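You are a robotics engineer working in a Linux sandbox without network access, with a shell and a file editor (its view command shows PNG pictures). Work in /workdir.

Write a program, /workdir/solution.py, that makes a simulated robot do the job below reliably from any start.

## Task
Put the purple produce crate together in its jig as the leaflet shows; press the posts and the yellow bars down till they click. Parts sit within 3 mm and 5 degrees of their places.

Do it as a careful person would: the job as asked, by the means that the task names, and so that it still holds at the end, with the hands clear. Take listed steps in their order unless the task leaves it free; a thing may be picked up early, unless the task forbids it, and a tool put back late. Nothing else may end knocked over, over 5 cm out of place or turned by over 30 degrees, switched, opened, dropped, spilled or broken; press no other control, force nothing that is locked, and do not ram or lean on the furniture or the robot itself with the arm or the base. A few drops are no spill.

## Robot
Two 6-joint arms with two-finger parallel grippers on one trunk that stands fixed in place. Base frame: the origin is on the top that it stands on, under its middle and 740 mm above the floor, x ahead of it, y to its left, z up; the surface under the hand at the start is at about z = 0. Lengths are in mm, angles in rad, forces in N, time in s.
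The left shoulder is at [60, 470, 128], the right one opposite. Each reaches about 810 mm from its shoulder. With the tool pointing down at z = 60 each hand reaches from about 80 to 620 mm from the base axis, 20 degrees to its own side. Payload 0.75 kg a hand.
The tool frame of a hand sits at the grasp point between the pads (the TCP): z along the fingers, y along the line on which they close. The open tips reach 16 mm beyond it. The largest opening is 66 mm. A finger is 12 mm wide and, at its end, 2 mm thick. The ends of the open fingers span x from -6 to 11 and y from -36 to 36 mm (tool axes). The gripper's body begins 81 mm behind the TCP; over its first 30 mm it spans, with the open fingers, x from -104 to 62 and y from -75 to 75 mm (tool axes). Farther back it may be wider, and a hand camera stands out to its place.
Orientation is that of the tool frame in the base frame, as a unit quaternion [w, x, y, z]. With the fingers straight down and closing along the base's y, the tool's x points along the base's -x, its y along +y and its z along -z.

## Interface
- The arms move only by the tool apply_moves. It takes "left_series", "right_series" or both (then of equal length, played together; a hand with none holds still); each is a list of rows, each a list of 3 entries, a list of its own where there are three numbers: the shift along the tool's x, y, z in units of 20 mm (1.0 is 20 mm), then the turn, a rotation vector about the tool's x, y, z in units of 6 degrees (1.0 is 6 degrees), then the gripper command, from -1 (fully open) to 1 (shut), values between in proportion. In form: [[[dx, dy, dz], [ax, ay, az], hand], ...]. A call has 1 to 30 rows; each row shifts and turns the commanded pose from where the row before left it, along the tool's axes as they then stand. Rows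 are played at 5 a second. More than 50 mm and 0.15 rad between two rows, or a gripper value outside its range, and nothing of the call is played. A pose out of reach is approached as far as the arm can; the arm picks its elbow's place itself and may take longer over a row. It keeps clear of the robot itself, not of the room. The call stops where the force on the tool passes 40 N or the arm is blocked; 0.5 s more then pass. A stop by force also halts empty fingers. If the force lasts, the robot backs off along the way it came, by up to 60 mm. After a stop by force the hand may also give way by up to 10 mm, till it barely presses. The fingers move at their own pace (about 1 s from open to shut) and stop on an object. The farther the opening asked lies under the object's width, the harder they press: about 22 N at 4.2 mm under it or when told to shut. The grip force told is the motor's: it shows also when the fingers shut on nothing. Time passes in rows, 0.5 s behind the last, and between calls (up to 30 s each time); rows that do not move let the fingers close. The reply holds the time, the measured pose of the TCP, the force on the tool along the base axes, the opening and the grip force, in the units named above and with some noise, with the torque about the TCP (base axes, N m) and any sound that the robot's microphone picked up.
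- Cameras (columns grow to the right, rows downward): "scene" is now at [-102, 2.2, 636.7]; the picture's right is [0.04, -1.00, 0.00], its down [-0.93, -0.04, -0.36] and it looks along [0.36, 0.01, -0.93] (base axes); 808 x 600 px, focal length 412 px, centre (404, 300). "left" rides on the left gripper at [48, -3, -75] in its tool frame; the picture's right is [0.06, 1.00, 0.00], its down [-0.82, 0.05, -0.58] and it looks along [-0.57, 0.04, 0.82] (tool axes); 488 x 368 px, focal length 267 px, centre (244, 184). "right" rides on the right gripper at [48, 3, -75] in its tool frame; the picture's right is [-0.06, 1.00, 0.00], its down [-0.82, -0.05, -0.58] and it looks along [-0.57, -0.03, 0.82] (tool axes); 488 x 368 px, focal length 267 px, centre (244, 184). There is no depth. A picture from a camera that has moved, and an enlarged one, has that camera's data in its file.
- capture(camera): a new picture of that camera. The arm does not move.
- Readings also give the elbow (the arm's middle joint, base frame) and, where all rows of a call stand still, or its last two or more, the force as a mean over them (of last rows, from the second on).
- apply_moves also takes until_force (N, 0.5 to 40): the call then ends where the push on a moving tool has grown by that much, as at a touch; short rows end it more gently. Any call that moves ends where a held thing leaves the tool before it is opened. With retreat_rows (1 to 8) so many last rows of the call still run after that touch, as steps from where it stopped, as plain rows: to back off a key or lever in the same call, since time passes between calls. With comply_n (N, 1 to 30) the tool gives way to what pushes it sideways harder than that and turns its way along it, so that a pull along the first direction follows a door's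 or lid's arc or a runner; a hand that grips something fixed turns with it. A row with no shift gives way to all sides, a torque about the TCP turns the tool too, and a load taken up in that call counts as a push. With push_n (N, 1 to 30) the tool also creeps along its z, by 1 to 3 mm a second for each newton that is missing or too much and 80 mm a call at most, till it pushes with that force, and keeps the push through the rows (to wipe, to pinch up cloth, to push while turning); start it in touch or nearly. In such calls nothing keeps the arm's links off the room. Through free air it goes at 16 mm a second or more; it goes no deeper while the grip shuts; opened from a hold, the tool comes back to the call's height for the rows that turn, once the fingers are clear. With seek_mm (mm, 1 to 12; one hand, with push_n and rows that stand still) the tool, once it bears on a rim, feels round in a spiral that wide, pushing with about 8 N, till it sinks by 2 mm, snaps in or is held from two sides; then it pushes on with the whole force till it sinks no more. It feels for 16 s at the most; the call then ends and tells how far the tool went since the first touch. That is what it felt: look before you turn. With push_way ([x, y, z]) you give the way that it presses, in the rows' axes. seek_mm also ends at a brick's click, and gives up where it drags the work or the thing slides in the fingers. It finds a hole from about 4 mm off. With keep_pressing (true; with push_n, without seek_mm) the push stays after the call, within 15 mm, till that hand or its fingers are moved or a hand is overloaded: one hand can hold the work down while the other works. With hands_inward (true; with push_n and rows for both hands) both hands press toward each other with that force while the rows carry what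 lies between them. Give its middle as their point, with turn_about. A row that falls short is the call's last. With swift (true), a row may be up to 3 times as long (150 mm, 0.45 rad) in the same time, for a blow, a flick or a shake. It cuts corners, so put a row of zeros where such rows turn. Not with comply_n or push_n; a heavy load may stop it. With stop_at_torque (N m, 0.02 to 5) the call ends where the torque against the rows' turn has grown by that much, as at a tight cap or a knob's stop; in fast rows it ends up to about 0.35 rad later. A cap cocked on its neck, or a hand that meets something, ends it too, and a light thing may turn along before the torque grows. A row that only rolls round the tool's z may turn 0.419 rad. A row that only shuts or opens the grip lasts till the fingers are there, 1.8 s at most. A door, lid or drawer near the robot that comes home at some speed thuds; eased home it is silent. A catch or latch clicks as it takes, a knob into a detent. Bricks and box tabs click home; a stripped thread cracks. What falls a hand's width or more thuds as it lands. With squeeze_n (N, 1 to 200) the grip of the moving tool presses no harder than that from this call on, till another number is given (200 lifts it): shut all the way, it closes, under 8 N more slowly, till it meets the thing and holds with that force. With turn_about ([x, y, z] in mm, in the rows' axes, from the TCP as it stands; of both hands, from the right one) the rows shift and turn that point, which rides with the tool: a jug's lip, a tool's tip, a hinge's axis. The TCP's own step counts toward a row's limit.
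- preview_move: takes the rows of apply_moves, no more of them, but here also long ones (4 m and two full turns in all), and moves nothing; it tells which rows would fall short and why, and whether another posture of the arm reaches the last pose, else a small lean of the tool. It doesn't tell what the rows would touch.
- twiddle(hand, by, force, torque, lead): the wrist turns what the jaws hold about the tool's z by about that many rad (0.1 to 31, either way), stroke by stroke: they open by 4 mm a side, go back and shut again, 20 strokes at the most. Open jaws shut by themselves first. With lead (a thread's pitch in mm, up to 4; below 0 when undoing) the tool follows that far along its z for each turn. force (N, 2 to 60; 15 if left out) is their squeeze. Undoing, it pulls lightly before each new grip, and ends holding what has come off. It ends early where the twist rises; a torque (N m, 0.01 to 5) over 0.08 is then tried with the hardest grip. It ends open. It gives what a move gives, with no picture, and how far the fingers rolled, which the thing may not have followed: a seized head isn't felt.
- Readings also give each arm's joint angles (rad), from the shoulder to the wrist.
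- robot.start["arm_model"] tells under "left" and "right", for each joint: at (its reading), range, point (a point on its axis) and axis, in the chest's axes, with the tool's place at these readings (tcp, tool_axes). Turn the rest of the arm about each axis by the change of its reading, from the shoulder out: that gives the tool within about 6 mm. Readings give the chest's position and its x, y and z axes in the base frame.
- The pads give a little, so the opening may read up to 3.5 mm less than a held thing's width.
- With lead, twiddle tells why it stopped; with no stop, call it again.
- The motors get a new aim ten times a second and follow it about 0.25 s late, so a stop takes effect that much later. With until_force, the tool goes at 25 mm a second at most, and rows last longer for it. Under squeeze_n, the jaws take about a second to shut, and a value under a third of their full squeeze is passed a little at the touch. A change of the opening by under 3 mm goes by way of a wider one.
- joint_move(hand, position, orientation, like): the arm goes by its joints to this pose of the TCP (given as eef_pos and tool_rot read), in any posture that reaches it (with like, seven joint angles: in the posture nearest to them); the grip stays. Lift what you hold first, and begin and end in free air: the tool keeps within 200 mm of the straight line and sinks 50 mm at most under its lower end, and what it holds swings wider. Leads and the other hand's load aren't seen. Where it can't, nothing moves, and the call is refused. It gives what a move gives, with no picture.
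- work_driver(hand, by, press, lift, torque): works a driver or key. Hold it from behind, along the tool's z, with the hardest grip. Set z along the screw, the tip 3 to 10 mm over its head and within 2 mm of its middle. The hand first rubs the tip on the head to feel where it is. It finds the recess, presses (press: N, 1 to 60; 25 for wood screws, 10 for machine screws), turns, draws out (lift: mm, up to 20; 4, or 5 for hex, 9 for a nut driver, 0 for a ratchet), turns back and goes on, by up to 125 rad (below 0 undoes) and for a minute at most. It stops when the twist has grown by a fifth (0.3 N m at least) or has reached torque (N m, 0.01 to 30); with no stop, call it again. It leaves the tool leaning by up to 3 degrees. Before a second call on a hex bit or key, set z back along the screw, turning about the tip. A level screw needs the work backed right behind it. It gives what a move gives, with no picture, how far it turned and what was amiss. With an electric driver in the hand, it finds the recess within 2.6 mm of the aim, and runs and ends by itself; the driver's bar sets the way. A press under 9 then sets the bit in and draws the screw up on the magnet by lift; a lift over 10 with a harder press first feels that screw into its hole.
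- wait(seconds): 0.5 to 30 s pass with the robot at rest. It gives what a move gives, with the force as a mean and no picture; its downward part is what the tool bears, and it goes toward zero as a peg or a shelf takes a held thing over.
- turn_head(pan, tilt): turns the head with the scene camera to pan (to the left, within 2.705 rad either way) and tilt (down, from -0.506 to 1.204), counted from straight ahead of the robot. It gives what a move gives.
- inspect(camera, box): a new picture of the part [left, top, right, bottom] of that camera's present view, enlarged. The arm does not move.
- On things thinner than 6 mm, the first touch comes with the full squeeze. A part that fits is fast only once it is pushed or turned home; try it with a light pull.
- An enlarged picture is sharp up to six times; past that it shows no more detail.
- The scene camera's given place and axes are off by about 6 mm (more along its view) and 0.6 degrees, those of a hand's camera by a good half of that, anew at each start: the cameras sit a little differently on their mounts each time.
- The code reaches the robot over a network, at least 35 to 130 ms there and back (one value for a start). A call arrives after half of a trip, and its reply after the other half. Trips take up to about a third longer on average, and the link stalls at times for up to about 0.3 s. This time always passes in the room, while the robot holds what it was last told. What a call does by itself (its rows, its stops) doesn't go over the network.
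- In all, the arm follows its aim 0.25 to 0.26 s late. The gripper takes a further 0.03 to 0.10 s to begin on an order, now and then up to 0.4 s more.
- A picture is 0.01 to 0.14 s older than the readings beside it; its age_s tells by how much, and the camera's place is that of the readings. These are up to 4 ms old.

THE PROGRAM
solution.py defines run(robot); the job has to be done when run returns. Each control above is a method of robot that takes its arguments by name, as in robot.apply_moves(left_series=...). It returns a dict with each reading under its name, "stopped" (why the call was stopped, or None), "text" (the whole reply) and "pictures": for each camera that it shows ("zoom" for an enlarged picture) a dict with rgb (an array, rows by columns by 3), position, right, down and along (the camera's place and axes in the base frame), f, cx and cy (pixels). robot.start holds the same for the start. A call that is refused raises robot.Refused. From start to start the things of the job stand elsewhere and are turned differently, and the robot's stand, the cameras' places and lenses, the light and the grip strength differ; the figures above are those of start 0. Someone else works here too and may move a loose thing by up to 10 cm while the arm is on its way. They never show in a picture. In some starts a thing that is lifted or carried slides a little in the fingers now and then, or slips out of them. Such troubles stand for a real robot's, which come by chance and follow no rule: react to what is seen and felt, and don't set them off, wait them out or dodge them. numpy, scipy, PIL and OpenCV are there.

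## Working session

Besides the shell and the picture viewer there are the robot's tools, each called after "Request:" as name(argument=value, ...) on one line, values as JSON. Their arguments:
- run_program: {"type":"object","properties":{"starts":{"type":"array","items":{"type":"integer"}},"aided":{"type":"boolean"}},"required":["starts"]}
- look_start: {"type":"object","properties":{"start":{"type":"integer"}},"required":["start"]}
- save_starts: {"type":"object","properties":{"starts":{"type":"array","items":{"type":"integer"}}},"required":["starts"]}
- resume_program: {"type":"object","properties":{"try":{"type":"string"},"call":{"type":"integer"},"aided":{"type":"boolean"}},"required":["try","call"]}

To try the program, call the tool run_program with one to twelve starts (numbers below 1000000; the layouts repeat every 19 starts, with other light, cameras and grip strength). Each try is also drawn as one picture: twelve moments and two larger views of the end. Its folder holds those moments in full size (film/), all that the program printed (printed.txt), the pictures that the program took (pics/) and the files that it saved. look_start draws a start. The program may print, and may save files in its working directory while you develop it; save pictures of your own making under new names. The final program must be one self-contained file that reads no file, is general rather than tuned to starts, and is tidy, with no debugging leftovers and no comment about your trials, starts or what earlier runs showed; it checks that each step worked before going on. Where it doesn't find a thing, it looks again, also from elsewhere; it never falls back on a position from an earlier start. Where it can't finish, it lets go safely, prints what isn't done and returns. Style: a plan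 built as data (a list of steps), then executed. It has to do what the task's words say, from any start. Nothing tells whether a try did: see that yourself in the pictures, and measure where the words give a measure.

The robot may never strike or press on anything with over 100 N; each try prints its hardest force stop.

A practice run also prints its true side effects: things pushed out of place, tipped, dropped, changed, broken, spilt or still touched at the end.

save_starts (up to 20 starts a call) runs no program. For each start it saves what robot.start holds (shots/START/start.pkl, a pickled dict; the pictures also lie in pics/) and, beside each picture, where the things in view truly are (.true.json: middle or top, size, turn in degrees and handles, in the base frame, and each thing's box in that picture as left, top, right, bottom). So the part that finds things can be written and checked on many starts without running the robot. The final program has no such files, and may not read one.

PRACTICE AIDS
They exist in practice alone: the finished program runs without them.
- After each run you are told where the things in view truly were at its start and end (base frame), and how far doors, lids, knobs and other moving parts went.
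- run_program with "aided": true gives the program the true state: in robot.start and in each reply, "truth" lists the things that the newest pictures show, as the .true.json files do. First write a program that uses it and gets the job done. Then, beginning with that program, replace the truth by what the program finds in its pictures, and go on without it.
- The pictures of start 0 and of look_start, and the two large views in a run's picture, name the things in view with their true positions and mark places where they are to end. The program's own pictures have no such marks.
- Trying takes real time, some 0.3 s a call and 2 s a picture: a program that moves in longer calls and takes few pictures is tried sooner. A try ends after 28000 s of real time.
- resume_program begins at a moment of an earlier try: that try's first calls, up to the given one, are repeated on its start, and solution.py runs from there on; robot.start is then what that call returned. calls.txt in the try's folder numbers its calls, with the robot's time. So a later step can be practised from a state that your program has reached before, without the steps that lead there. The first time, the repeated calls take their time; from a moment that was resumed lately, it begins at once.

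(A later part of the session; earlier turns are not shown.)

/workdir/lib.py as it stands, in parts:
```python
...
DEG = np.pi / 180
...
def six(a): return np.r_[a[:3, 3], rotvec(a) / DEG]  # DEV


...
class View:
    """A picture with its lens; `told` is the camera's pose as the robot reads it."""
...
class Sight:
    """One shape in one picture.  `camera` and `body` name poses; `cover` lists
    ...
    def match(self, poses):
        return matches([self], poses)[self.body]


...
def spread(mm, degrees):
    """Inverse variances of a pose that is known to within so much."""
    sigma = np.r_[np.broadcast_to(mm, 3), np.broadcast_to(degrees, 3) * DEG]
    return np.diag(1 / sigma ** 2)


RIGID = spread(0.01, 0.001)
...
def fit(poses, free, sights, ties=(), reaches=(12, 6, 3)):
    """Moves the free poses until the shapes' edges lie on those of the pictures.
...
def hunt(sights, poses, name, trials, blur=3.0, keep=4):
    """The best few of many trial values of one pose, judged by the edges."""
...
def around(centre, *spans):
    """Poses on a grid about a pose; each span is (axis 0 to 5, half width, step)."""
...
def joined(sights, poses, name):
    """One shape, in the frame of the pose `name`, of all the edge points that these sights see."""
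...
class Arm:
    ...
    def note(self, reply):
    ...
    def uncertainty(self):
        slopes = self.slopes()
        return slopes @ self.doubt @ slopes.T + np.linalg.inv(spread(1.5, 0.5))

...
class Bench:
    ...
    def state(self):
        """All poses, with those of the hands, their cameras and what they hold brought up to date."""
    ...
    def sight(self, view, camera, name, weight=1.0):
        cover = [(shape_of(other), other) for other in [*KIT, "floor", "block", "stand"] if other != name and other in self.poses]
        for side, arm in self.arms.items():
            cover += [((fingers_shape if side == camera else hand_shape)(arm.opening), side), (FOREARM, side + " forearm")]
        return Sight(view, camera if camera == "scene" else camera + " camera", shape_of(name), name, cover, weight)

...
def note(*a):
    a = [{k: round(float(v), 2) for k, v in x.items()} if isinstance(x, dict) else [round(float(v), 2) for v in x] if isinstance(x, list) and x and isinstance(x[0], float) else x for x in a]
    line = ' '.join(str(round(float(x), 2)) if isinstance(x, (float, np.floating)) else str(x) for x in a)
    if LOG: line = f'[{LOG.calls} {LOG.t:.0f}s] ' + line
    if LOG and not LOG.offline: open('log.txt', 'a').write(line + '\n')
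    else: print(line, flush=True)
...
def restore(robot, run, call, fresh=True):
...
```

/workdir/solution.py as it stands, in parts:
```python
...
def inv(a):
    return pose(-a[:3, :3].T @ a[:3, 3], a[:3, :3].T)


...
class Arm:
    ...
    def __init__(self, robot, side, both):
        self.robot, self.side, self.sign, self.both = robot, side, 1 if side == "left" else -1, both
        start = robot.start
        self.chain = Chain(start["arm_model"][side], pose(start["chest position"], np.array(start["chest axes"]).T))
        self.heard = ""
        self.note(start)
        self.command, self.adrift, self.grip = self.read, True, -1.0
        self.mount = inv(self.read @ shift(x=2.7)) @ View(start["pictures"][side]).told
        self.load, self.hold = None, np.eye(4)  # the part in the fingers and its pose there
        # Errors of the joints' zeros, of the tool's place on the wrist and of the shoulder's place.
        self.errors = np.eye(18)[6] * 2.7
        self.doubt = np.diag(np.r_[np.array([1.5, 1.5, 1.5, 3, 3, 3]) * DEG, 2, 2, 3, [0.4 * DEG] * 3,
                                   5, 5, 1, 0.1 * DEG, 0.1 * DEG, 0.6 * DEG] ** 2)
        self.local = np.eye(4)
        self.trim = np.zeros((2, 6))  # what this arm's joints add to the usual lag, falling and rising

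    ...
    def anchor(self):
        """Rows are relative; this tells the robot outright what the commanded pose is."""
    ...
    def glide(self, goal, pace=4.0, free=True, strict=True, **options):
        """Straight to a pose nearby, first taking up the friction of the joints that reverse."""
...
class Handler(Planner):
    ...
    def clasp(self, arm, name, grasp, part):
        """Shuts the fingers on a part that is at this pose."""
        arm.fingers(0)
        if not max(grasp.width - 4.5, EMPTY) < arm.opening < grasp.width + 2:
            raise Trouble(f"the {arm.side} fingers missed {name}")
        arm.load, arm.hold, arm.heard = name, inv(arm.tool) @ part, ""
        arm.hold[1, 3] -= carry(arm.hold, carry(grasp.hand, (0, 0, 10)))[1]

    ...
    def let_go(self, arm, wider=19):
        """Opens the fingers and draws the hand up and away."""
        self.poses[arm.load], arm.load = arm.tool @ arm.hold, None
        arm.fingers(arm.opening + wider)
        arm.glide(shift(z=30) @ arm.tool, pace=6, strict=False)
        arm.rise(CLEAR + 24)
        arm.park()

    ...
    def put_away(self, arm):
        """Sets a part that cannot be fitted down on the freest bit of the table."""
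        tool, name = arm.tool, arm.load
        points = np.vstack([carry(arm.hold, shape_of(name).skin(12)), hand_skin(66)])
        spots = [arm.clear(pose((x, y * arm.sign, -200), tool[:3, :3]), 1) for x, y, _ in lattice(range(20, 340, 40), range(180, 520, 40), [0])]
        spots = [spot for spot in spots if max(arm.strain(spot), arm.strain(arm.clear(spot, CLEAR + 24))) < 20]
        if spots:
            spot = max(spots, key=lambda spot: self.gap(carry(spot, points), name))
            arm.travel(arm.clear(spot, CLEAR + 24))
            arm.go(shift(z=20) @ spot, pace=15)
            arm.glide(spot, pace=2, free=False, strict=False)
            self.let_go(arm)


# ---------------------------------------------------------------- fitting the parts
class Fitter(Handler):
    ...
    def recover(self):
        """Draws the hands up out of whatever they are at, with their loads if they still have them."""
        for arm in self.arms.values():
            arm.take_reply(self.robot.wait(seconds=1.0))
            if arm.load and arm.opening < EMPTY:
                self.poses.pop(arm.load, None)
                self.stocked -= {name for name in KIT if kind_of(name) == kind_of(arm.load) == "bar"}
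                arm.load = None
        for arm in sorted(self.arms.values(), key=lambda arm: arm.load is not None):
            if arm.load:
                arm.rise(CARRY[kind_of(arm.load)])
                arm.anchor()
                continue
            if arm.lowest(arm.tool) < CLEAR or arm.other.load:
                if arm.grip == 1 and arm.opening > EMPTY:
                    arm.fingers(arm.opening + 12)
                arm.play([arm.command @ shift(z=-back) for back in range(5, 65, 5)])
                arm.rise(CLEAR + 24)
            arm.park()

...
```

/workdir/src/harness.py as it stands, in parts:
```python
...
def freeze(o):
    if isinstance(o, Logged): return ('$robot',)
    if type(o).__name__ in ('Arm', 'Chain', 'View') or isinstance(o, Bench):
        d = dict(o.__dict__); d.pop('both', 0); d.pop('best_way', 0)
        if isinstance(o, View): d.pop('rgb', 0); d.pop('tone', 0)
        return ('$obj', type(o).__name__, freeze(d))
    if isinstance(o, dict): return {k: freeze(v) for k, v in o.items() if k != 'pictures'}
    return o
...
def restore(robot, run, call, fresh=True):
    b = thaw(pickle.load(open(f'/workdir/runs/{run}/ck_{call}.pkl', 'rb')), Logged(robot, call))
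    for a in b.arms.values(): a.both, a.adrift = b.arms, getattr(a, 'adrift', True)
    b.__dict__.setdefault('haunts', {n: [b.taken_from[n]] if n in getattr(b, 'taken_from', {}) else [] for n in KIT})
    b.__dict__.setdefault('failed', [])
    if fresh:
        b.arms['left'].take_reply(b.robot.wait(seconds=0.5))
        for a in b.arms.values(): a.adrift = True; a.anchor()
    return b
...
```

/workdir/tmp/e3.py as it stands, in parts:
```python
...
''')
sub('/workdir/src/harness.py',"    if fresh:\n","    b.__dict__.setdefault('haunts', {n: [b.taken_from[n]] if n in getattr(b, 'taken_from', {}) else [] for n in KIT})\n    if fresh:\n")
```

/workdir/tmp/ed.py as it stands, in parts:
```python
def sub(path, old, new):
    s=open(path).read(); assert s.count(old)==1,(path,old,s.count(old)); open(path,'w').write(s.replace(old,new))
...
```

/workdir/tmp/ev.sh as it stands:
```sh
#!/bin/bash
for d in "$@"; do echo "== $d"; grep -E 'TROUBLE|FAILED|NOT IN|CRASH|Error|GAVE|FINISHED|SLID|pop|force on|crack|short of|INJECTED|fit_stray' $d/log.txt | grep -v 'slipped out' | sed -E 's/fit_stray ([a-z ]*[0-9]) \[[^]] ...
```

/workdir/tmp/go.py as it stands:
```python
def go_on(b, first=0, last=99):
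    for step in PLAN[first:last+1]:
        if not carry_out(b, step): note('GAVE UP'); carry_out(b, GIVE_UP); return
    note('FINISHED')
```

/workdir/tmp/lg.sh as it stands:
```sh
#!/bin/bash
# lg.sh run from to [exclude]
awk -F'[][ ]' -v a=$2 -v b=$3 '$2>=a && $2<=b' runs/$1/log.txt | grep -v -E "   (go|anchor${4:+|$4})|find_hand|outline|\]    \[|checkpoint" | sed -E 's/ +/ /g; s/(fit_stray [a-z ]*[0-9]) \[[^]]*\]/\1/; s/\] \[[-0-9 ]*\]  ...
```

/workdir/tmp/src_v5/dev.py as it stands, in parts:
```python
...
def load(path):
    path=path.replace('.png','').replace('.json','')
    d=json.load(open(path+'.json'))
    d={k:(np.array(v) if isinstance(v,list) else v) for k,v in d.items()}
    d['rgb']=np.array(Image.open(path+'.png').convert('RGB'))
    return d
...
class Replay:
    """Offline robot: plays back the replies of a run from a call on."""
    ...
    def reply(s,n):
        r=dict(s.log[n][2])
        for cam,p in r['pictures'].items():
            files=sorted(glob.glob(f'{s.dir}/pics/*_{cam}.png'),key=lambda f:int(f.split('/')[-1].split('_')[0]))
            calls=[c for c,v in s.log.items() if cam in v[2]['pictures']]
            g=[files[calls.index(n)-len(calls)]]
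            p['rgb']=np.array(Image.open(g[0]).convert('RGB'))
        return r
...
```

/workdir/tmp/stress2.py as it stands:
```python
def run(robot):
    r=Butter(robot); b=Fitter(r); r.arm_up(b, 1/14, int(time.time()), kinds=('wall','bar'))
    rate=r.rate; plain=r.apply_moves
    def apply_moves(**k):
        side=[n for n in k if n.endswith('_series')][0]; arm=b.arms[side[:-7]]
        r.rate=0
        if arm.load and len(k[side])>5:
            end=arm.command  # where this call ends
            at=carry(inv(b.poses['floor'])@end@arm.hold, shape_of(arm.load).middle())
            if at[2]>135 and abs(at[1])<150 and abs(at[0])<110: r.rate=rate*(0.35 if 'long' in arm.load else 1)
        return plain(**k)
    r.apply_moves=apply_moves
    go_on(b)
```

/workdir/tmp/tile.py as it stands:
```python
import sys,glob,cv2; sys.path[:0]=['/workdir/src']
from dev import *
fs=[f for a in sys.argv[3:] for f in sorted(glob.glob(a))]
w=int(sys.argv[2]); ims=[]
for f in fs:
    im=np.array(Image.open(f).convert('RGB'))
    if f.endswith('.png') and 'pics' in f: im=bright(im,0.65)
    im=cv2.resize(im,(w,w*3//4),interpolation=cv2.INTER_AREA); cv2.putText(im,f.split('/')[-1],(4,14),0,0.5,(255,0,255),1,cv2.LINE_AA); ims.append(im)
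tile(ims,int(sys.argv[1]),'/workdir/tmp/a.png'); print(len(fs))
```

Request:
run_program(starts=[104,105,108])

```text
start 104: the program ran to its end; ended at 814 s after 486 calls; force stops 0; side effects: none; picture: runs/028_start104/film.png
truly, at the start (base frame, mm): long crate wall middle [78.0, 349.0, 55.0], turned 5.0 degrees; long crate wall middle [82.0, 305.0, 55.0], turned 5.0 degrees; short crate wall middle [86.0, 261.0, 55.0], turned 5.0 degrees; short crate wall middle [90.0, 217.0, 55.0], turned 5.0 degrees; corner post middle [241.0, -203.0, 67.0], turned -74.0 degrees; corner post middle [301.0, -186.0, 67.0], turned -74.0 degrees; corner post middle [258.0, -262.0, 67.0], turned -74.0 degrees; corner post middle [318.0, -246.0, 67.0], turned -74.0 degrees; stacking bar middle [29.0, -279.0, 10.0], turned 14.0 degrees; stacking bar middle [97.0, -306.0, 10.0], turned -2.0 degrees; crate floor middle [199.0, 0.0, 14.0], turned -90.0 degrees; leaflet middle [520.0, -56.0, 133.0], turned -93.0 degrees; post block middle [279.0, -224.0, 10.0], turned -74.0 degrees; wall stand middle [84.0, 286.0, 15.0], turned -85.0 degrees
truly, at the end (base frame, mm): long crate wall middle [125.0, -1.0, 71.0], turned 90.0 degrees; long crate wall middle [274.0, 0.0, 71.0], turned -90.0 degrees; short crate wall middle [200.0, -116.0, 71.0], turned -180.0 degrees; short crate wall middle [199.0, 115.0, 71.0], turned -180.0 degrees; corner post middle [124.0, -116.0, 71.0], turned -91.0 degrees; corner post middle [274.0, -116.0, 71.0], turned -90.0 degrees; corner post middle [124.0, 114.0, 71.0], turned 0.0 degrees; corner post middle [274.0, 114.0, 71.0], turned 90.0 degrees; stacking bar middle [199.0, 114.0, 129.0], turned -90.0 degrees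; stacking bar middle [199.0, -116.0, 129.0], turned -90.0 degrees; post block middle [279.0, -224.0, 10.0], turned -74.0 degrees; wall stand middle [84.0, 286.0, 15.0], turned -85.0 degrees
The crate is together.

start 105: the program ran to its end; ended at 925 s after 517 calls; force stops 0; side effects: none; picture: runs/028_start105/film.png
truly, at the start (base frame, mm): long crate wall middle [91.0, 330.0, 55.0], turned 35.0 degrees; long crate wall middle [116.0, 294.0, 55.0], turned 35.0 degrees; short crate wall middle [141.0, 258.0, 55.0], turned 35.0 degrees; short crate wall middle [165.0, 222.0, 55.0], turned 35.0 degrees; corner post middle [213.0, -256.0, 67.0], turned -87.0 degrees; corner post middle [274.0, -253.0, 67.0], turned -87.0 degrees; corner post middle [215.0, -318.0, 67.0], turned -87.0 degrees; corner post middle [277.0, -315.0, 67.0], turned -87.0 degrees; stacking bar middle [27.0, -163.0, 10.0], turned -17.0 degrees; stacking bar middle [158.0, -264.0, 10.0], turned -2.0 degrees; leaflet middle [458.0, -25.0, 133.0], turned -95.0 degrees; crate floor middle [199.0, 0.0, 14.0], turned -90.0 degrees; post block middle [245.0, -285.0, 10.0], turned -87.0 degrees; wall stand middle [127.0, 278.0, 15.0], turned -55.0 degrees
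truly, at the end (base frame, mm): long crate wall middle [124.0, -1.0, 71.0], turned -90.0 degrees; long crate wall middle [274.0, -1.0, 71.0], turned -90.0 degrees; short crate wall middle [198.0, -116.0, 71.0], turned 180.0 degrees; short crate wall middle [199.0, 114.0, 71.0], turned 180.0 degrees; corner post middle [124.0, 115.0, 71.0], turned 0.0 degrees; corner post middle [274.0, 114.0, 71.0], turned 89.0 degrees; corner post middle [123.0, -115.0, 71.0], turned -91.0 degrees; corner post middle [273.0, -116.0, 71.0], turned -90.0 degrees; stacking bar middle [198.0, -116.0, 129.0], turned -90.0 degrees; stacking bar middle [199.0, 114.0, 129.0], turned -90.0 degrees; post block middle [245.0, -285.0, 10.0], turned -87.0 degrees; wall stand middle [125.0, 280.0, 15.0], turned -56.0 degrees
Could not press on the left bar: bar 2 slipped out of the right hand
Could not press on the left bar: bar 2 is not where it was
The crate is together.

start 108: the program ran to its end; ended at 811 s after 483 calls; force stops 0; side effects: none; picture: runs/028_start108/film.png
truly, at the start (base frame, mm): long crate wall middle [236.0, 348.0, 55.0], turned -5.0 degrees; long crate wall middle [232.0, 304.0, 55.0], turned -5.0 degrees; short crate wall middle [228.0, 260.0, 55.0], turned -5.0 degrees; short crate wall middle [224.0, 216.0, 55.0], turned -5.0 degrees; corner post middle [207.0, -261.0, 67.0], turned -117.0 degrees; corner post middle [262.0, -289.0, 67.0], turned -117.0 degrees; corner post middle [178.0, -316.0, 67.0], turned -117.0 degrees; corner post middle [234.0, -344.0, 67.0], turned -117.0 degrees; stacking bar middle [40.0, -297.0, 10.0], turned -13.0 degrees; stacking bar middle [116.0, -279.0, 10.0], turned 5.0 degrees; crate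 floor middle [199.0, 0.0, 14.0], turned -90.0 degrees; leaflet middle [494.0, -124.0, 133.0], turned -92.0 degrees; wall stand middle [230.0, 285.0, 15.0], turned -95.0 degrees; post block middle [220.0, -303.0, 10.0], turned -117.0 degrees
truly, at the end (base frame, mm): long crate wall middle [273.0, -1.0, 71.0], turned -90.0 degrees; long crate wall middle [124.0, 0.0, 71.0], turned -90.0 degrees; short crate wall middle [199.0, -115.0, 71.0], turned 0.0 degrees; short crate wall middle [199.0, 114.0, 71.0], turned 0.0 degrees; corner post middle [274.0, 114.0, 71.0], turned -1.0 degrees; corner post middle [274.0, -116.0, 71.0], turned 180.0 degrees; corner post middle [124.0, 115.0, 71.0], turned 90.0 degrees; corner post middle [124.0, -115.0, 71.0], turned -180.0 degrees; stacking bar middle [199.0, -115.0, 129.0], turned -90.0 degrees; stacking bar middle [199.0, 115.0, 129.0], turned 90.0 degrees; wall stand middle [230.0, 285.0, 15.0], turned -95.0 degrees; post block middle [220.0, -303.0, 10.0], turned -117.0 degrees; leaflet middle [494.0, -124.0, 133.0], turned -92.0 degrees
The crate is together.
```

```bash
cd /workdir; cp solution.py tmp/final_028.py; python3 - <<'E'
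import sys; sys.path.insert(0,'tmp')
from ed import *
sub(D,"        self.load, self.hold = None, np.eye(4)  # the part in the fingers and its pose there\n","        self.load, self.hold = None, np.eye(4)  # the part in the fingers and its pose there\n        self.setbacks = 0  # how often something has gone wrong with this hold\n")
sub(G,'''arm.load, arm.hold, arm.heard = name, inv(arm.tool) @ part, ""''','''arm.load, arm.hold, arm.heard, arm.setbacks = name, inv(arm.tool) @ part, "", 0''')
sub(H,"""                arm.anchor()
                continue
""","""                arm.anchor()
                arm.setbacks += 1
                if arm.setbacks >= 3:
                    self.put_away(arm)
                continue
""")
sub(H,'''        """Draws the hands up out of whatever they are at, with their loads if they still have them."""''','''        """Draws the hands up out of whatever they are at, with their loads if they still
        have them.  A part whose hold keeps failing is put down, to be taken anew."""''')
sub(G,"""            arm.glide(spot, pace=2, free=False, strict=False)
            self.let_go(arm)
""","""            arm.glide(spot, pace=2, free=False, strict=False)
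            self.let_go(arm)
            self.haunts[name].append(self.poses.pop(name))
""")
sub('/workdir/src/harness.py',"a.both, a.adrift = b.arms, getattr(a, 'adrift', True)","a.both, a.adrift, a.setbacks = b.arms, getattr(a, 'adrift', True), 0")
E
sed -i "s/d.pop('best_way', 0)/d.pop('best_way', 0)/" src/harness.py; ./build.sh tmp/go.py tmp/inject.py tmp/stress2.py; python3 -c "import ast;ast.parse(open('solution.py').read())"; sed -i 's/INJECTED|fit_stray/INJECTED|fit_stray|best_drag|dragged/' tmp/ev.sh
```

```text
(no output)
```

Request:
run_program(starts=[0,1,4,11])

```text
start 0: the program ran to its end; ended at 2050 s after 967 calls; force stops 0; side effects: none; picture: runs/029_start0/film.png
truly, at the start (base frame, mm): long crate wall middle [215.0, 388.0, 55.0], turned 13.0 degrees; long crate wall middle [224.0, 345.0, 55.0], turned 13.0 degrees; short crate wall middle [234.0, 302.0, 55.0], turned 13.0 degrees; short crate wall middle [243.0, 259.0, 55.0], turned 13.0 degrees; corner post middle [258.0, -189.0, 67.0], turned -76.0 degrees; corner post middle [319.0, -175.0, 67.0], turned -76.0 degrees; corner post middle [273.0, -250.0, 67.0], turned -76.0 degrees; corner post middle [333.0, -235.0, 67.0], turned -76.0 degrees; stacking bar middle [22.0, -153.0, 10.0], turned -15.0 degrees; stacking bar middle [122.0, -308.0, 10.0], turned 13.0 degrees; leaflet middle [507.0, 56.0, 133.0], turned -86.0 degrees; wall stand middle [229.0, 326.0, 15.0], turned -77.0 degrees; post block middle [296.0, -212.0, 10.0], turned -76.0 degrees; crate floor middle [199.0, 0.0, 14.0], turned -90.0 degrees
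truly, at the end (base frame, mm): long crate wall middle [124.0, 0.0, 71.0], turned -90.0 degrees; long crate wall middle [274.0, 1.0, 71.0], turned -90.0 degrees; short crate wall middle [199.0, -114.0, 71.0], turned -180.0 degrees; short crate wall middle [198.0, 115.0, 71.0], turned 0.0 degrees; corner post middle [123.0, 115.0, 71.0], turned 180.0 degrees; corner post middle [273.0, 116.0, 71.0], turned 90.0 degrees; corner post middle [124.0, -114.0, 71.0], turned -91.0 degrees; corner post middle [274.0, -114.0, 71.0], turned -89.0 degrees; stacking bar middle [198.0, 116.0, 129.0], turned 90.0 degrees; stacking bar middle [199.0, -114.0, 129.0], turned 90.0 degrees; wall stand middle [229.0, 336.0, 15.0], turned -77.0 degrees; post block middle [296.0, -212.0, 10.0], turned -76.0 degrees
Could not slide in the far long wall: long wall 1 slipped out of the left hand
Could not slide in the far long wall: long wall 1 slipped out of the left hand
Could not slide in the far long wall: long wall 1 slipped out of the left hand
Could not slide in the left short wall: something is in the left hand's way
Could not slide in the left short wall: short wall 1 slipped out of the left hand
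Could not slide in the right short wall: short wall 2 slipped out of the left hand
Could not press on the left bar: bar 2 slipped out of the right hand
Could not press on the right bar: bar 1 slipped out of the right hand
Could not press on the right bar: bar 1 slipped out of the right hand
Could not press on the right bar: stopped in row 8 (right hand): the force on the tool changed by as much as was asked; the commanded pose now lies on the row's line, as far along as the tool got
Could not press on the right bar: bar 1 slipped out of the left hand
Could not press on the right bar: row 1 steps farther than a row can; nothing moved

start 1: the program ran to its end; ended at 776 s after 374 calls; force stops 0; side effects: none; picture: runs/029_start1/film.png
truly, at the start (base frame, mm): long crate wall middle [153.0, 340.0, 55.0], turned 21.0 degrees; long crate wall middle [169.0, 299.0, 55.0], turned 21.0 degrees; short crate wall middle [186.0, 258.0, 55.0], turned 21.0 degrees; short crate wall middle [202.0, 217.0, 55.0], turned 21.0 degrees; corner post middle [177.0, -289.0, 67.0], turned -64.0 degrees; corner post middle [232.0, -262.0, 67.0], turned -64.0 degrees; corner post middle [204.0, -345.0, 67.0], turned -64.0 degrees; corner post middle [259.0, -318.0, 67.0], turned -64.0 degrees; stacking bar middle [41.0, -240.0, 10.0], turned -7.0 degrees; stacking bar middle [109.0, -314.0, 10.0], turned -7.0 degrees; leaflet middle [468.0, -96.0, 133.0], turned -81.0 degrees; crate floor middle [199.0, 0.0, 14.0], turned -90.0 degrees; post block middle [218.0, -304.0, 10.0], turned -64.0 degrees; wall stand middle [176.0, 281.0, 15.0], turned -69.0 degrees
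truly, at the end (base frame, mm): long crate wall middle [153.0, 340.0, 55.0], turned 21.0 degrees; long crate wall middle [169.0, 299.0, 55.0], turned 21.0 degrees; short crate wall middle [186.0, 258.0, 55.0], turned 21.0 degrees; short crate wall middle [202.0, 217.0, 55.0], turned 21.0 degrees; corner post middle [125.0, -114.0, 71.0], turned -90.0 degrees; corner post middle [275.0, -114.0, 71.0], turned -90.0 degrees; corner post middle [125.0, 116.0, 71.0], turned 0.0 degrees; corner post middle [275.0, 116.0, 71.0], turned 90.0 degrees; stacking bar middle [41.0, -240.0, 10.0], turned -7.0 degrees; stacking bar middle [109.0, -314.0, 10.0], turned -7.0 degrees; post block middle [218.0, -304.0, 10.0], turned -64.0 degrees; wall stand middle [176.0, 281.0, 15.0], turned -69.0 degrees; leaflet middle [468.0, -96.0, 133.0], turned -81.0 degrees
Could not press in the near right post: post 1 slipped out of the right hand
Could not slide in the far long wall: long wall 1 is not where it was
Could not slide in the far long wall: long wall 1 is not where it was
Could not slide in the far long wall: long wall 1 is not where it was
Could not slide in the far long wall: long wall 1 is not where it was
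Could not slide in the far long wall: long wall 1 is not where it was
Could not slide in the far long wall: long wall 1 is not where it was
Could not slide in the far long wall: long wall 1 is not where it was
Could not slide in the far long wall: long wall 1 is not where it was

start 4: the program ran to its end; ended at 1050 s after 592 calls; force stops 0; side effects: none; picture: runs/029_start4/film.png
truly, at the start (base frame, mm): long crate wall middle [260.0, 370.0, 55.0], turned 2.0 degrees; long crate wall middle [262.0, 326.0, 55.0], turned 2.0 degrees; short crate wall middle [264.0, 282.0, 55.0], turned 2.0 degrees; short crate wall middle [266.0, 238.0, 55.0], turned 2.0 degrees; corner post middle [177.0, -264.0, 67.0], turned -87.0 degrees; corner post middle [239.0, -261.0, 67.0], turned -87.0 degrees; corner post middle [180.0, -326.0, 67.0], turned -87.0 degrees; corner post middle [242.0, -323.0, 67.0], turned -87.0 degrees; stacking bar middle [47.0, -280.0, 10.0], turned 2.0 degrees; stacking bar middle [115.0, -257.0, 10.0], turned 8.0 degrees; leaflet middle [497.0, 18.0, 133.0], turned -87.0 degrees; crate floor middle [199.0, 0.0, 14.0], turned -90.0 degrees; post block middle [209.0, -293.0, 10.0], turned -87.0 degrees; wall stand middle [263.0, 307.0, 15.0], turned -88.0 degrees
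truly, at the end (base frame, mm): long crate wall middle [124.0, -1.0, 71.0], turned -90.0 degrees; long crate wall middle [274.0, 0.0, 71.0], turned -90.0 degrees; short crate wall middle [199.0, -115.0, 71.0], turned -180.0 degrees; short crate wall middle [198.0, 116.0, 71.0], turned 0.0 degrees; corner post middle [274.0, 115.0, 71.0], turned 0.0 degrees; corner post middle [274.0, -115.0, 71.0], turned -180.0 degrees; corner post middle [124.0, 115.0, 71.0], turned 90.0 degrees; corner post middle [124.0, -115.0, 71.0], turned -91.0 degrees; stacking bar middle [199.0, -115.0, 129.0], turned -90.0 degrees; stacking bar middle [199.0, 115.0, 129.0], turned 90.0 degrees; wall stand middle [271.0, 307.0, 15.0], turned -86.0 degrees; post block middle [209.0, -293.0, 10.0], turned -87.0 degrees
Could not slide in the near long wall: long wall 2 slipped out of the left hand
Could not slide in the right short wall: short wall 2 slipped out of the left hand
Could not slide in the right short wall: the left fingers missed short wall 2
Could not press on the left bar: bar 1 is not where it was
Could not press on the left bar: bar 1 slipped out of the right hand
Could not press on the right bar: bar 2 slipped out of the right hand

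start 11: the program ran to its end; ended at 1401 s after 767 calls; force stops 0; side effects: none; picture: runs/029_start11/film.png
truly, at the start (base frame, mm): long crate wall middle [231.0, 382.0, 55.0], turned 29.0 degrees; long crate wall middle [253.0, 343.0, 55.0], turned 29.0 degrees; short crate wall middle [274.0, 305.0, 55.0], turned 29.0 degrees; short crate wall middle [295.0, 266.0, 55.0], turned 29.0 degrees; corner post middle [211.0, -297.0, 67.0], turned -63.0 degrees; corner post middle [266.0, -269.0, 67.0], turned -63.0 degrees; corner post middle [239.0, -352.0, 67.0], turned -63.0 degrees; corner post middle [294.0, -324.0, 67.0], turned -63.0 degrees; stacking bar middle [14.0, -216.0, 10.0], turned -23.0 degrees; stacking bar middle [128.0, -320.0, 10.0], turned -12.0 degrees; leaflet middle [454.0, -66.0, 133.0], turned -95.0 degrees; post block middle [252.0, -310.0, 10.0], turned -63.0 degrees; crate floor middle [199.0, 0.0, 14.0], turned -90.0 degrees; wall stand middle [262.0, 326.0, 15.0], turned -61.0 degrees
truly, at the end (base frame, mm): long crate wall middle [123.0, 0.0, 71.0], turned 90.0 degrees; long crate wall middle [274.0, 0.0, 71.0], turned -90.0 degrees; short crate wall middle [198.0, 115.0, 71.0], turned -180.0 degrees; short crate wall middle [200.0, -116.0, 71.0], turned -180.0 degrees; corner post middle [124.0, -115.0, 71.0], turned -91.0 degrees; corner post middle [274.0, -115.0, 71.0], turned -90.0 degrees; corner post middle [124.0, 115.0, 71.0], turned -1.0 degrees; corner post middle [274.0, 115.0, 71.0], turned 89.0 degrees; stacking bar middle [199.0, 115.0, 129.0], turned 90.0 degrees; stacking bar middle [199.0, -115.0, 129.0], turned -90.0 degrees; wall stand middle [261.0, 330.0, 15.0],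 turned -62.0 degrees; post block middle [252.0, -311.0, 10.0], turned -63.0 degrees; leaflet middle [457.0, -66.0, 133.0], turned -95.0 degrees
Could not slide in the far long wall: long wall 1 slipped out of the left hand
Could not slide in the near long wall: long wall 2 slipped out of the left hand
Could not slide in the left short wall: short wall 2 slipped out of the left hand
Could not slide in the right short wall: short wall 1 slipped out of the left hand
Could not press on the left bar: bar 2 slipped out of the right hand
Could not press on the right bar: bar 1 slipped out of the right hand
```

```bash
cd /workdir; grep -E "stock|find_holder|aim_at long|best_way long" runs/029_start1/log.txt | cut -c1-230 | sed -n '1,3p;8,16p'; python3 tmp/tile.py 2 780 $(ls runs/029_start1/show/*bad* | head -2)
```

```text
[9 13s] find_holder stand [0.81, 0.78, 0.81, 0.78, 0.81, 0.78, 0.81, 0.77] {'short wall 1': 0.9, 'short wall 2': 0.81, 'long wall 1': 0.8, 'long wall 2': 0.7} [159.33 281.22  -0.03  -0.     0.01  22.2 ]
[11 13s] find_holder block [0.84, 0.84, 0.84, 0.84] {'post 1': 0.8, 'post 2': 0.85, 'post 3': 0.87, 'post 4': 0.82} [ 208.54 -303.44    0.02    0.      0.    116.59]
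[36 62s] stock {'post 1': 0.8, 'post 2': 0.86, 'post 3': 0.86, 'post 4': 0.84}
[285 541s] best_way long wall 1 left 2.02 0.83 [-15.     0.    69.97   0.   -16.     0.  ] 10
[290 556s] aim_at long wall 1 {'long wall 1': 0.09, 'short wall 2': 0.4, 'long wall 2': 0.19, 'short wall 1': 0.19} tool [-0.38 -1.94 -1.13  0.08  0.01 -0.01] part [-0.    0.21 -0.   -0.34  0.    0.45]
[297 572s] stock {'short wall 1': 0.91, 'short wall 2': 0.79, 'long wall 1': 0.81, 'long wall 2': 0.7}
[297 572s] best_way long wall 1 left 2.02 0.83 [-15.     0.    69.97   0.   -16.     0.  ] 10
[301 586s] aim_at long wall 1 {'long wall 1': 0.1, 'short wall 2': 0.21, 'long wall 2': 0.19, 'short wall 1': 0.13} tool [-0.95 -1.23 -0.21  0.14 -0.19  0.08] part [-0.    0.26 -0.   -0.42  0.01  0.58]
[308 600s] stock {'short wall 1': 0.91, 'short wall 2': 0.79, 'long wall 1': 0.81, 'long wall 2': 0.71}
[308 600s] best_way long wall 1 left 2.02 0.83 [-15.     0.    69.97   0.   -16.     0.  ] 10
[312 614s] aim_at long wall 1 {'long wall 1': 0.01, 'short wall 2': 0.21, 'long wall 2': 0.18, 'short wall 1': 0.1} tool [-0.78 -1.12 -0.29  0.2  -0.16 -0.08] part [-0.    0.03 -0.   -0.06  0.    0.07]
[319 629s] stock {'short wall 1': 0.89, 'short wall 2': 0.8, 'long wall 1': 0.8, 'long wall 2': 0.7}
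2
```

View /workdir/tmp/a.png

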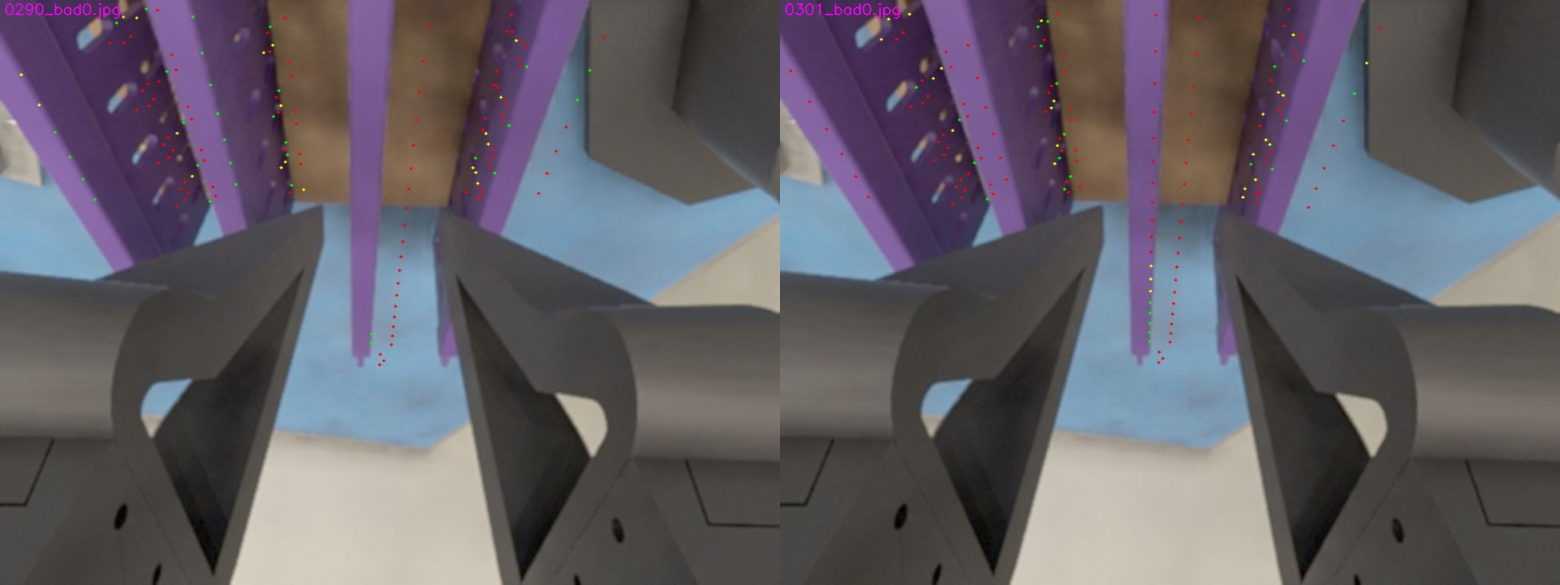

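```bash
cd /workdir; grep -E "find_hand left|find_fingers left" runs/029_start1/log.txt | sed -E 's/ +/ /g' | cut -c1-120 | head -30; echo; grep -E "aim_at (long|short)" runs/02[27]_*/log.txt runs/029*/log.txt | awk -F: '{if(c[$1]++<1)print}' | sed -E 's/ +/ /g; s/\{.*\}//; s/part.*//; s/runs.//; s/.log.txt//' | cut -c1-120
```

```text
[16 23s] find_fingers left 0.79 [ 1.14 1.33 -7.77 0.04 0.05 0.16]
[18 28s] find_hand left [0.32, 0.62, 0.72, 0.62] [-9.34 -8.49 -4.43 -3.89 -0.93 2.54]
[20 33s] find_hand left [0.65, 0.65, 0.65, 0.65] [ 5.22 -2.57 0.73 0.75 -1.18 -0.03]
[22 36s] find_hand left [0.77, 0.77, 0.77, 0.77] [ 1.63 0.71 0.17 -0.25 0.08 0.12]
[24 42s] find_hand left [0.31, 0.58, 0.58, 0.44] [ 2.45 -7.44 3.45 0.36 2.67 -0.2 ]
[50 91s] find_hand left [0.71, 0.71, 0.71, 0.71] [ 3.27 -1.88 -1.17 -0.19 0.26 -0.07]
[54 95s] find_hand left [0.58, 0.58, 0.58, 0.58] [ 0.91 -1.56 -0.01 -0.09 -0.09 -0.23]
[107 208s] find_hand left [0.73, 0.73, 0.73, 0.73] [ 0.3 -1.35 -0.09 -0.09 -0.18 -0.09]
[111 212s] find_hand left [0.7, 0.7, 0.7, 0.33] [ 0.66 -1.04 -0.12 -0.12 -0.06 0.1 ]
[164 306s] find_hand left [0.45, 0.77, 0.77] [-0.17 -1.71 -0.03 0.67 -0.09 0.15]
[168 310s] find_hand left [0.73, 0.73, 0.73] [-0.02 -0.14 0.04 0.05 0.08 0.04]
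[192 352s] find_hand left [0.79, 0.79, 0.79] [-0.03 -0.42 -0.06 -0.1 -0.02 -0.2 ]
[205 377s] find_hand left [0.64, 0.64, 0.64] [ 0.17 -0.55 -0.17 -0.04 -0.01 -0.11]
[223 435s] find_hand left [0.79, 0.79, 0.79] [-0.22 -0.1 -0.02 0.02 -0.01 0.17]
[229 445s] find_hand left [0.67, 0.67, 0.67] [-0.76 0.73 0.1 -0.07 -0.39 0.15]
[233 448s] find_hand left [0.69, 0.69, 0.69] [ 0.14 0.19 -0.19 -0.01 0.02 0.03]
[268 511s] find_hand left [0.78, 0.78, 0.78] [ 0.97 -0.49 0.5 -0.29 0.82 -0.34]
[272 516s] find_hand left [0.69, 0.69, 0.69, 0.69] [ 0.29 0.25 -0.28 0.08 0.01 -0.08]

022_start0:[216 384s] aim_at long wall 1  tool [-0.32 0.04 -1. -0.09 -0.04 0.01] 
022_start1:[296 580s] aim_at long wall 2  tool [ 0.29 2.29 -0.2 -0.09 0.03 -0.09] 
022_start11:[238 423s] aim_at long wall 1  tool [-0.01 0.97 -0.46 -0.09 0.02 0.01] 
022_start16:[275 550s] aim_at long wall 1  tool [ 1.09 -0.05 0.47 0.02 0.11 0.14] 
022_start18:[219 392s] aim_at long wall 1  tool [-0.26 0.37 -0.3 -0.24 -0.03 -0.08] 
022_start4:[286 509s] aim_at long wall 1  tool [ 0.11 -0.35 0.83 -0.04 0.12 0.03] 
027_start3:[261 451s] aim_at long wall 1  tool [-0.75 0.13 1. 0.04 -0.09 -0.14] 
027_start5:[214 372s] aim_at long wall 1  tool [-0.25 0.78 0.37 -0.04 -0.07 -0.03] 
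027_start6:[216 388s] aim_at long wall 1  tool [-0.57 0.25 -0.54 0.06 -0.03 -0.04] 
027_start7:[212 365s] aim_at long wall 1  tool [-0.77 0.58 -0.06 -0.03 -0.09 0.15] 
027_start8:[241 443s] aim_at long wall 1  tool [-0.63 -0.17 0.44 -0.06 -0.04 0.02] 
029_start0:[218 378s] aim_at long wall 1  tool [-0.15 0.1 -0.65 -0.1 -0.03 -0.02] 
029_start1:[290 556s] aim_at long wall 1  tool [-0.38 -1.94 -1.13 0.08 0.01 -0.01] 
029_start11:[222 382s] aim_at long wall 1  tool [-0.33 0.68 -0.38 -0.03 0.04 -0.05] 
029_start4:[212 370s] aim_at long wall 1  tool [ 0.52 -0.17 1.1 -0.02 0.17 0.09] 
```

```bash
cd /workdir; cat > tmp/t35.py <<'E'
import sys,time; sys.path[:0]=['/workdir','/workdir/src']
import lib, dev
from lib import *
run='029_start1'; cks=sorted(int(f.split('_')[-1][:-4]) for f in os.listdir('runs/'+run) if f.startswith('ck_')); ck=max(c for c in cks if c<290); print(ck)
r=dev.Replay(run,ck); b=restore(r,run,ck,False); arm=b.arms['left']
arm.note(r.reply(289)); print(six(arm.tool), arm.errors[:6]/DEG, arm.errors[6:], six(arm.local)); u=np.sqrt(np.diag(arm.uncertainty())); print(u[:3],u[3:]/DEG, arm.angles)
print({n:six(b.poses[n]) for n in ('long wall 1','long wall 2','stand')}); print(six(b.scene_error))
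E
python3 tmp/t35.py; grep -n "find_holder stand" runs/022_start1/log.txt | cut -c1-250; python3 -c "
import json;[print(t) for t in json.load(open('/workdir/shots/1/pics/000_scene.true.json'))['things'] if 'long' in t['name']]" | cut -c1-200
```

```text
283
[136.83 287.22 145.86 -31.66 161.78   9.17] [ 2.64 -0.23  0.3  -5.39 -2.82 -1.  ] [  5.36  -2.61  -3.32   0.     0.01   0.   -14.07  -6.55  -0.61  -0.     0.     0.02] [ 0.53 -1.05  0.26 -0.02  0.01 -0.17]
[1.71 1.67 1.59] [0.53 0.53 0.52] [ 1.27 -0.44  2.31 -0.19  1.43  1.77]
{'long wall 1': array([151.04, 302.31,   7.98,   3.39,   0.71,  22.15]), 'long wall 2': array([134.33, 343.12,   7.98,   3.53,   0.76,  22.16]), 'stand': array([159.33, 281.22,  -0.03,  -0.  ,   0.01,  22.2 ])}
[ 0.11  3.72  9.6  -0.05 -0.71  0.28]
5:[9 13s] find_holder stand [0.8, 0.38, 0.8, 0.37, 0.8, 0.37, 0.81, 0.36] {'short wall 1': 0.9, 'short wall 2': 0.81, 'long wall 1': 0.8, 'long wall 2': 0.7} [159.33 281.22  -0.03  -0.     0.01  22.2 ]
300:[291 561s] find_holder stand [0.42, 0.23, 0.42, 0.2, 0.54, 0.21, 0.41, 0.16] {'short wall 1': 0.56, 'short wall 2': 0.71, 'long wall 1': 0.46, 'long wall 2': 0.44} [165.26 284.73  -0.02   0.     0.01  22.52]
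347:[333 635s] find_holder stand [0.43, 0.17, 0.42, 0.16, 0.41, 0.14, 0.42, 0.16] {'short wall 1': 0.55, 'short wall 2': 0.26, 'long wall 1': 0.49} [166.66 282.42   0.     0.     0.    22.33]
348:[334 635s] find_holder stand [0.18, 0.18, 0.28, 0.27, 0.27, 0.27, 0.19, 0.22] {'short wall 1': 0.32, 'short wall 2': 0.23, 'long wall 1': 0.3} [276.93  22.85  -0.    -0.    -0.    90.96]
{'name': 'long crate wall', 'centre': [153.0, 340.0, 55.0], 'size': [217.0, 10.0, 94.0], 'yaw': 21.0, 'tilt': 3, 'foot_top_z': [8.0, 102.0], 'box': [185, 237, 239, 360]}
{'name': 'long crate wall', 'centre': [169.0, 299.0, 55.0], 'size': [217.0, 10.0, 94.0], 'yaw': 21.0, 'tilt': 3, 'foot_top_z': [8.0, 102.0], 'box': [210, 229, 263, 350]}
```

```bash
cd /workdir; cat >> tmp/t35.py <<'E'
for call in (290,301,312):
    arm.note(r.reply(call-1)); view=View(r.reply(call)['pictures']['left']); poses=b.state(); eye='left camera'
    names=[n for n in b.stocked if 'wall' in n]
    sights=[Sight(view,eye,joined([b.sight(view,'left',n) for n in names],poses,'floor'),'floor',solid=False)]
    trials=around(arm.tool,(0,15,1.5),(1,18,1.5),(5,4*DEG,2*DEG))@arm.mount
    ties=[('left',eye,arm.mount,RIGID),(None,'left',arm.tool,spread(8,3))]
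    for t in hunt(sights,poses,eye,trials,5,3):
        f=fit({**poses,eye:t,'left':t@inv(arm.mount)},['left',eye],sights,ties,(10,6,4,3))[0]
        print(call,round(sights[0].match(f),2),six(inv(arm.tool)@f['left']))
E
python3 tmp/t35.py | tail -9; grep -E "measure|aim_at" runs/029_start1/log.txt | sed -E 's/ +/ /g; s/\{.*\}//; s/part.*//; s/hold.*tool/tool/' | cut -c1-110 | head -40
```

```text
290 0.6 [ 0.78  5.71  0.04 -0.23 -0.14 -0.1 ]
290 0.61 [ 0.88  5.71  0.03 -0.22 -0.16 -0.09]
290 0.61 [ 0.87  5.7   0.02 -0.23 -0.16 -0.09]
301 0.65 [ 1.09  5.65 -0.04 -0.15 -0.23 -0.15]
301 0.65 [ 1.09  5.65 -0.04 -0.15 -0.23 -0.15]
301 0.65 [ 1.09  5.65 -0.04 -0.15 -0.23 -0.15]
312 0.64 [ 0.83  5.53 -0.25 -0.13 -0.13 -0.03]
312 0.63 [ 0.82  5.53 -0.25 -0.13 -0.13 -0.03]
312 0.63 [ 0.83  5.53 -0.25 -0.13 -0.13 -0.03]
[39 74s] aim_at post 3  tool [ 0.59 -1.25 0.02 0.05 0.04 -0.08] 
[42 78s] aim_at post 3  tool [ 0.19 -0.26 0.3 -0.02 -0.07 -0.14] 
[50 91s] measure post 3 [0.68, 0.69, 0.68, 0.79] tool [-0.25 -0.14 0.34 -0.1 0.16 0.05]
[54 95s] measure post 3 [0.63, 0.65, 0.63, 0.7] tool [0.08 0.31 0.15 0.03 0.01 0.09]
[64 118s] aim_at post 3  tool [-1.68 -0.61 0.04 -0.02 -0.23 -0.06] 
[67 124s] aim_at post 3  tool [-0.48 -0.75 -0.85 0.01 -0.04 -0.05] 
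[75 136s] measure post 3 [0.48, 0.47, 0.48, 0.86] tool [ 2.49 -1.43 -0.8 -0.15 0.04 0.11]
[79 142s] measure post 3 [0.49, 0.46, 0.49, 0.82] tool [ 2.45 -1.46 -0.06 0.01 0.1 0.04]
[83 169s] said the left tool went since the first touch: [0.1, -7.2, -16.0] | heard: snap | stopped in row 3 (
[96 190s] aim_at post 2  tool [ 1.14 -0.47 -0.21 0.04 0.18 0.05] 
[99 195s] aim_at post 2  tool [-0.05 -0.13 0.18 -0.02 -0.03 0. ] 
[107 208s] measure post 2 [0.7, 0.73, 0.7, 0.83] tool [-1.08 -0.05 0.18 -0.03 -0.15 -0.11]
[111 212s] measure post 2 [0.66, 0.7, 0.66, 0.79] tool [-0.02 0.07 0.09 -0.03 0.04 -0.02]
[121 233s] aim_at post 2  tool [-0.43 1.09 0.15 -0.17 -0.07 0.06] 
[124 238s] aim_at post 2  tool [-1.24 -0.26 1.46 0.01 -0.11 -0. ] 
[132 252s] measure post 2 [0.52, 0.37, 0.52, 0.8] tool [ 0.87 0.32 -0.87 -0.64 -0.07 -0.22]
[136 257s] measure post 2 [0.66, 0.67, 0.66, 0.78] tool [ 1.95 1.09 -0.5 -0.1 0.3 0.13]
[140 268s] said the left tool went since the first touch: [0.4, -1.1, -1.0] | heard: snap | stopped in row 3 (
[153 290s] aim_at post 4  tool [ 0.02 -0.8 -0.21 0.07 0.03 -0.05] 
[156 295s] aim_at post 4  tool [ 0.03 -0.75 0.12 0.07 -0.01 -0.04] 
[164 306s] measure post 4 [0.77, 0.77, 0.77, 0.84] tool [ 0.15 1.24 -0.62 -0.41 0.07 0.01]
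[168 310s] measure post 4 [0.79, 0.79, 0.79, 0.81] tool [ 0.66 -0.85 -0. 0.13 -0.11 0.11]
[170 316s] said the right tool went since the first touch: [0.0, -0.1, -0.8] | heard: snap | stopped in row 3 
[181 336s] aim_at post 1  tool [-0.12 -0.41 0.02 0.07 0.01 -0.03] 
[184 341s] aim_at post 1  tool [-0.25 -0.5 0.49 0.11 -0.01 -0.02] 
[192 352s] measure post 1 [0.77, 0.77, 0.77, 0.82] tool [-0.14 1.16 0.22 -0.32 0.29 -0.04]
[193 357s] said heard: thud | stopped in row 9 (right hand): the held thing left the tool; the commanded pose 
[211 417s] aim_at post 1  tool [-0.04 -0.06 0.17 -0.01 0. 0.02] 
[214 421s] aim_at post 1  tool [-0.18 0.06 -0.31 0.01 0.05 -0. ] 
[223 435s] measure post 1 [0.64, 0.65, 0.64, 0.86] tool [-0.65 0.29 0.42 0.19 0.18 0.04]
[229 445s] measure post 1 [0.57, 0.58, 0.57, 0.76] tool [-0.23 0.22 -0.47 0.08 0.06 0.09]
[233 448s] measure post 1 [0.64, 0.64, 0.64, 0.78] tool [-0.02 -0.16 0.18 0.08 0.02 0.11]
[242 467s] measure post 1 [0.59, 0.6, 0.59, 0.81] tool [-1.19 -1.3 0.36 -0.21 -0.49 -0.07]
[246 471s] measure post 1 [0.62, 0.63, 0.62, 0.74] tool [-0.8 -1.05 -0.31 0.18 -0.15 -0.01]
[257 494s] aim_at post 1  tool [-0.01 -0.13 -0.19 0.02 0.04 -0.05] 
[260 500s] aim_at post 1  tool [ 0. -0.09 0.65 -0.01 0.04 0.01] 
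[268 511s] measure post 1 [0.64, 0.65, 0.64, 0.81] tool [ 0.17 -0.04 -0.48 -0.18 -0.08 -0.08]
[272 516s] measure post 1 [0.73, 0.73, 0.73, 0.74] tool [ 0.16 -0.05 -0.22 0.08 -0.02 0.01]
[276 527s] said the right tool went since the first touch: [1.3, 1.1, -12.5] | heard: snap | stopped in row 3 
[290 556s] aim_at long wall 1  tool [-0.38 -1.94 -1.13 0.08 0.01 -0.01] 
```

```bash
cd /workdir; tmp/lg.sh 029_start1 60 86; python3 tmp/tile.py 3 520 runs/029_start1/show/0075_ok*.jpg runs/029_start1/show/0079_ok*.jpg
```

```text
[61 110s] rested post 3 {'post 3': 0.69} [-0.16 -0.12 -0. -0. -0.01 0.59]
[61 110s] best_way post 3 left 0.32 0.01 [ 0. 0. 60. 0. -15. 0.] 24
[64 118s] aim_at post 3 {'post 3': 0.64} tool [-1.68 -0.61 0.04 -0.02 -0.23 -0.06] part [ 0.41 -0.1 -0.14 0.16 0.57 -0.13]
[65 120s] glide [-1.61 -0.11 -1.04] [-0.15 -0.22 -0.18] F[ 3.1 -7.2 0.7]
[66 124s] glide [-0.4 -1.52 0.66] [0.26 0.1 0.26] F[ 0.7 -1.2 3. ]
[67 124s] aim_at post 3 {'post 3': 0.61} tool [-0.48 -0.75 -0.85 0.01 -0.04 -0.05] part [ 0.08 -0.17 -0.31 0.08 0.1 -0.19]
[68 126s] settle [-0.68 0.28 0.59] [-0.09 -0.23 -0.17] F[-0.2 -0.2 1.9]
[69 128s] clasp post 3 23.5 miss [ 0.67 -0.13 1.19 0. 0.02 -0.02]
[69 128s] way_out [ 0. 0. 0. -0. 0. -0.]
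[70 130s] glide [ 0.79 -0.83 1.55] [ 0.1 0.16 -0.4 ] F[ 0.5 0. -4. ]
[71 132s] fetch left post 3 0.05 6.01
[75 136s] measure post 3 [0.48, 0.47, 0.48, 0.86] hold [-0.68 0.02 0.38 -0.04 0.17 0.11] tool [ 2.49 -1.43 -0.8 -0.15 0.04 0.11]
[79 142s] measure post 3 [0.49, 0.46, 0.49, 0.82] hold [-0.86 -0.09 0.07 -0.03 0.36 0.2 ] tool [ 2.45 -1.46 -0.06 0.01 0.1 0.04]
[80 146s] settle [-0.74 0.85 0.23] [ 0.03 -0.13 -0.09] F[2. 0.1 2.1]
[81 148s] settle [-0.96 0.36 0.03] [-0.09 0.08 0.13] F[0.7 0.1 1. ]
[82 151s] settle [-0.09 -0.05 0.26] [-0.07 -0.13 -0.08] F[0.9 0.4 1.7]
[83 169s] said the left tool went since the first touch: [0.1, -7.2, -16.0] | heard: snap | stopped in row 3 (left hand): it sank and bears again, or is held fr
[83 169s] seated [ 2.05 -8.73 -2.52 -0.4 -1.28 -0.77] snap 
[85 172s] glide [-2.97 -2.23 -6.83] [ 1.19 -0.49 0.06] F[-0.1 1. -3.8]
6
```

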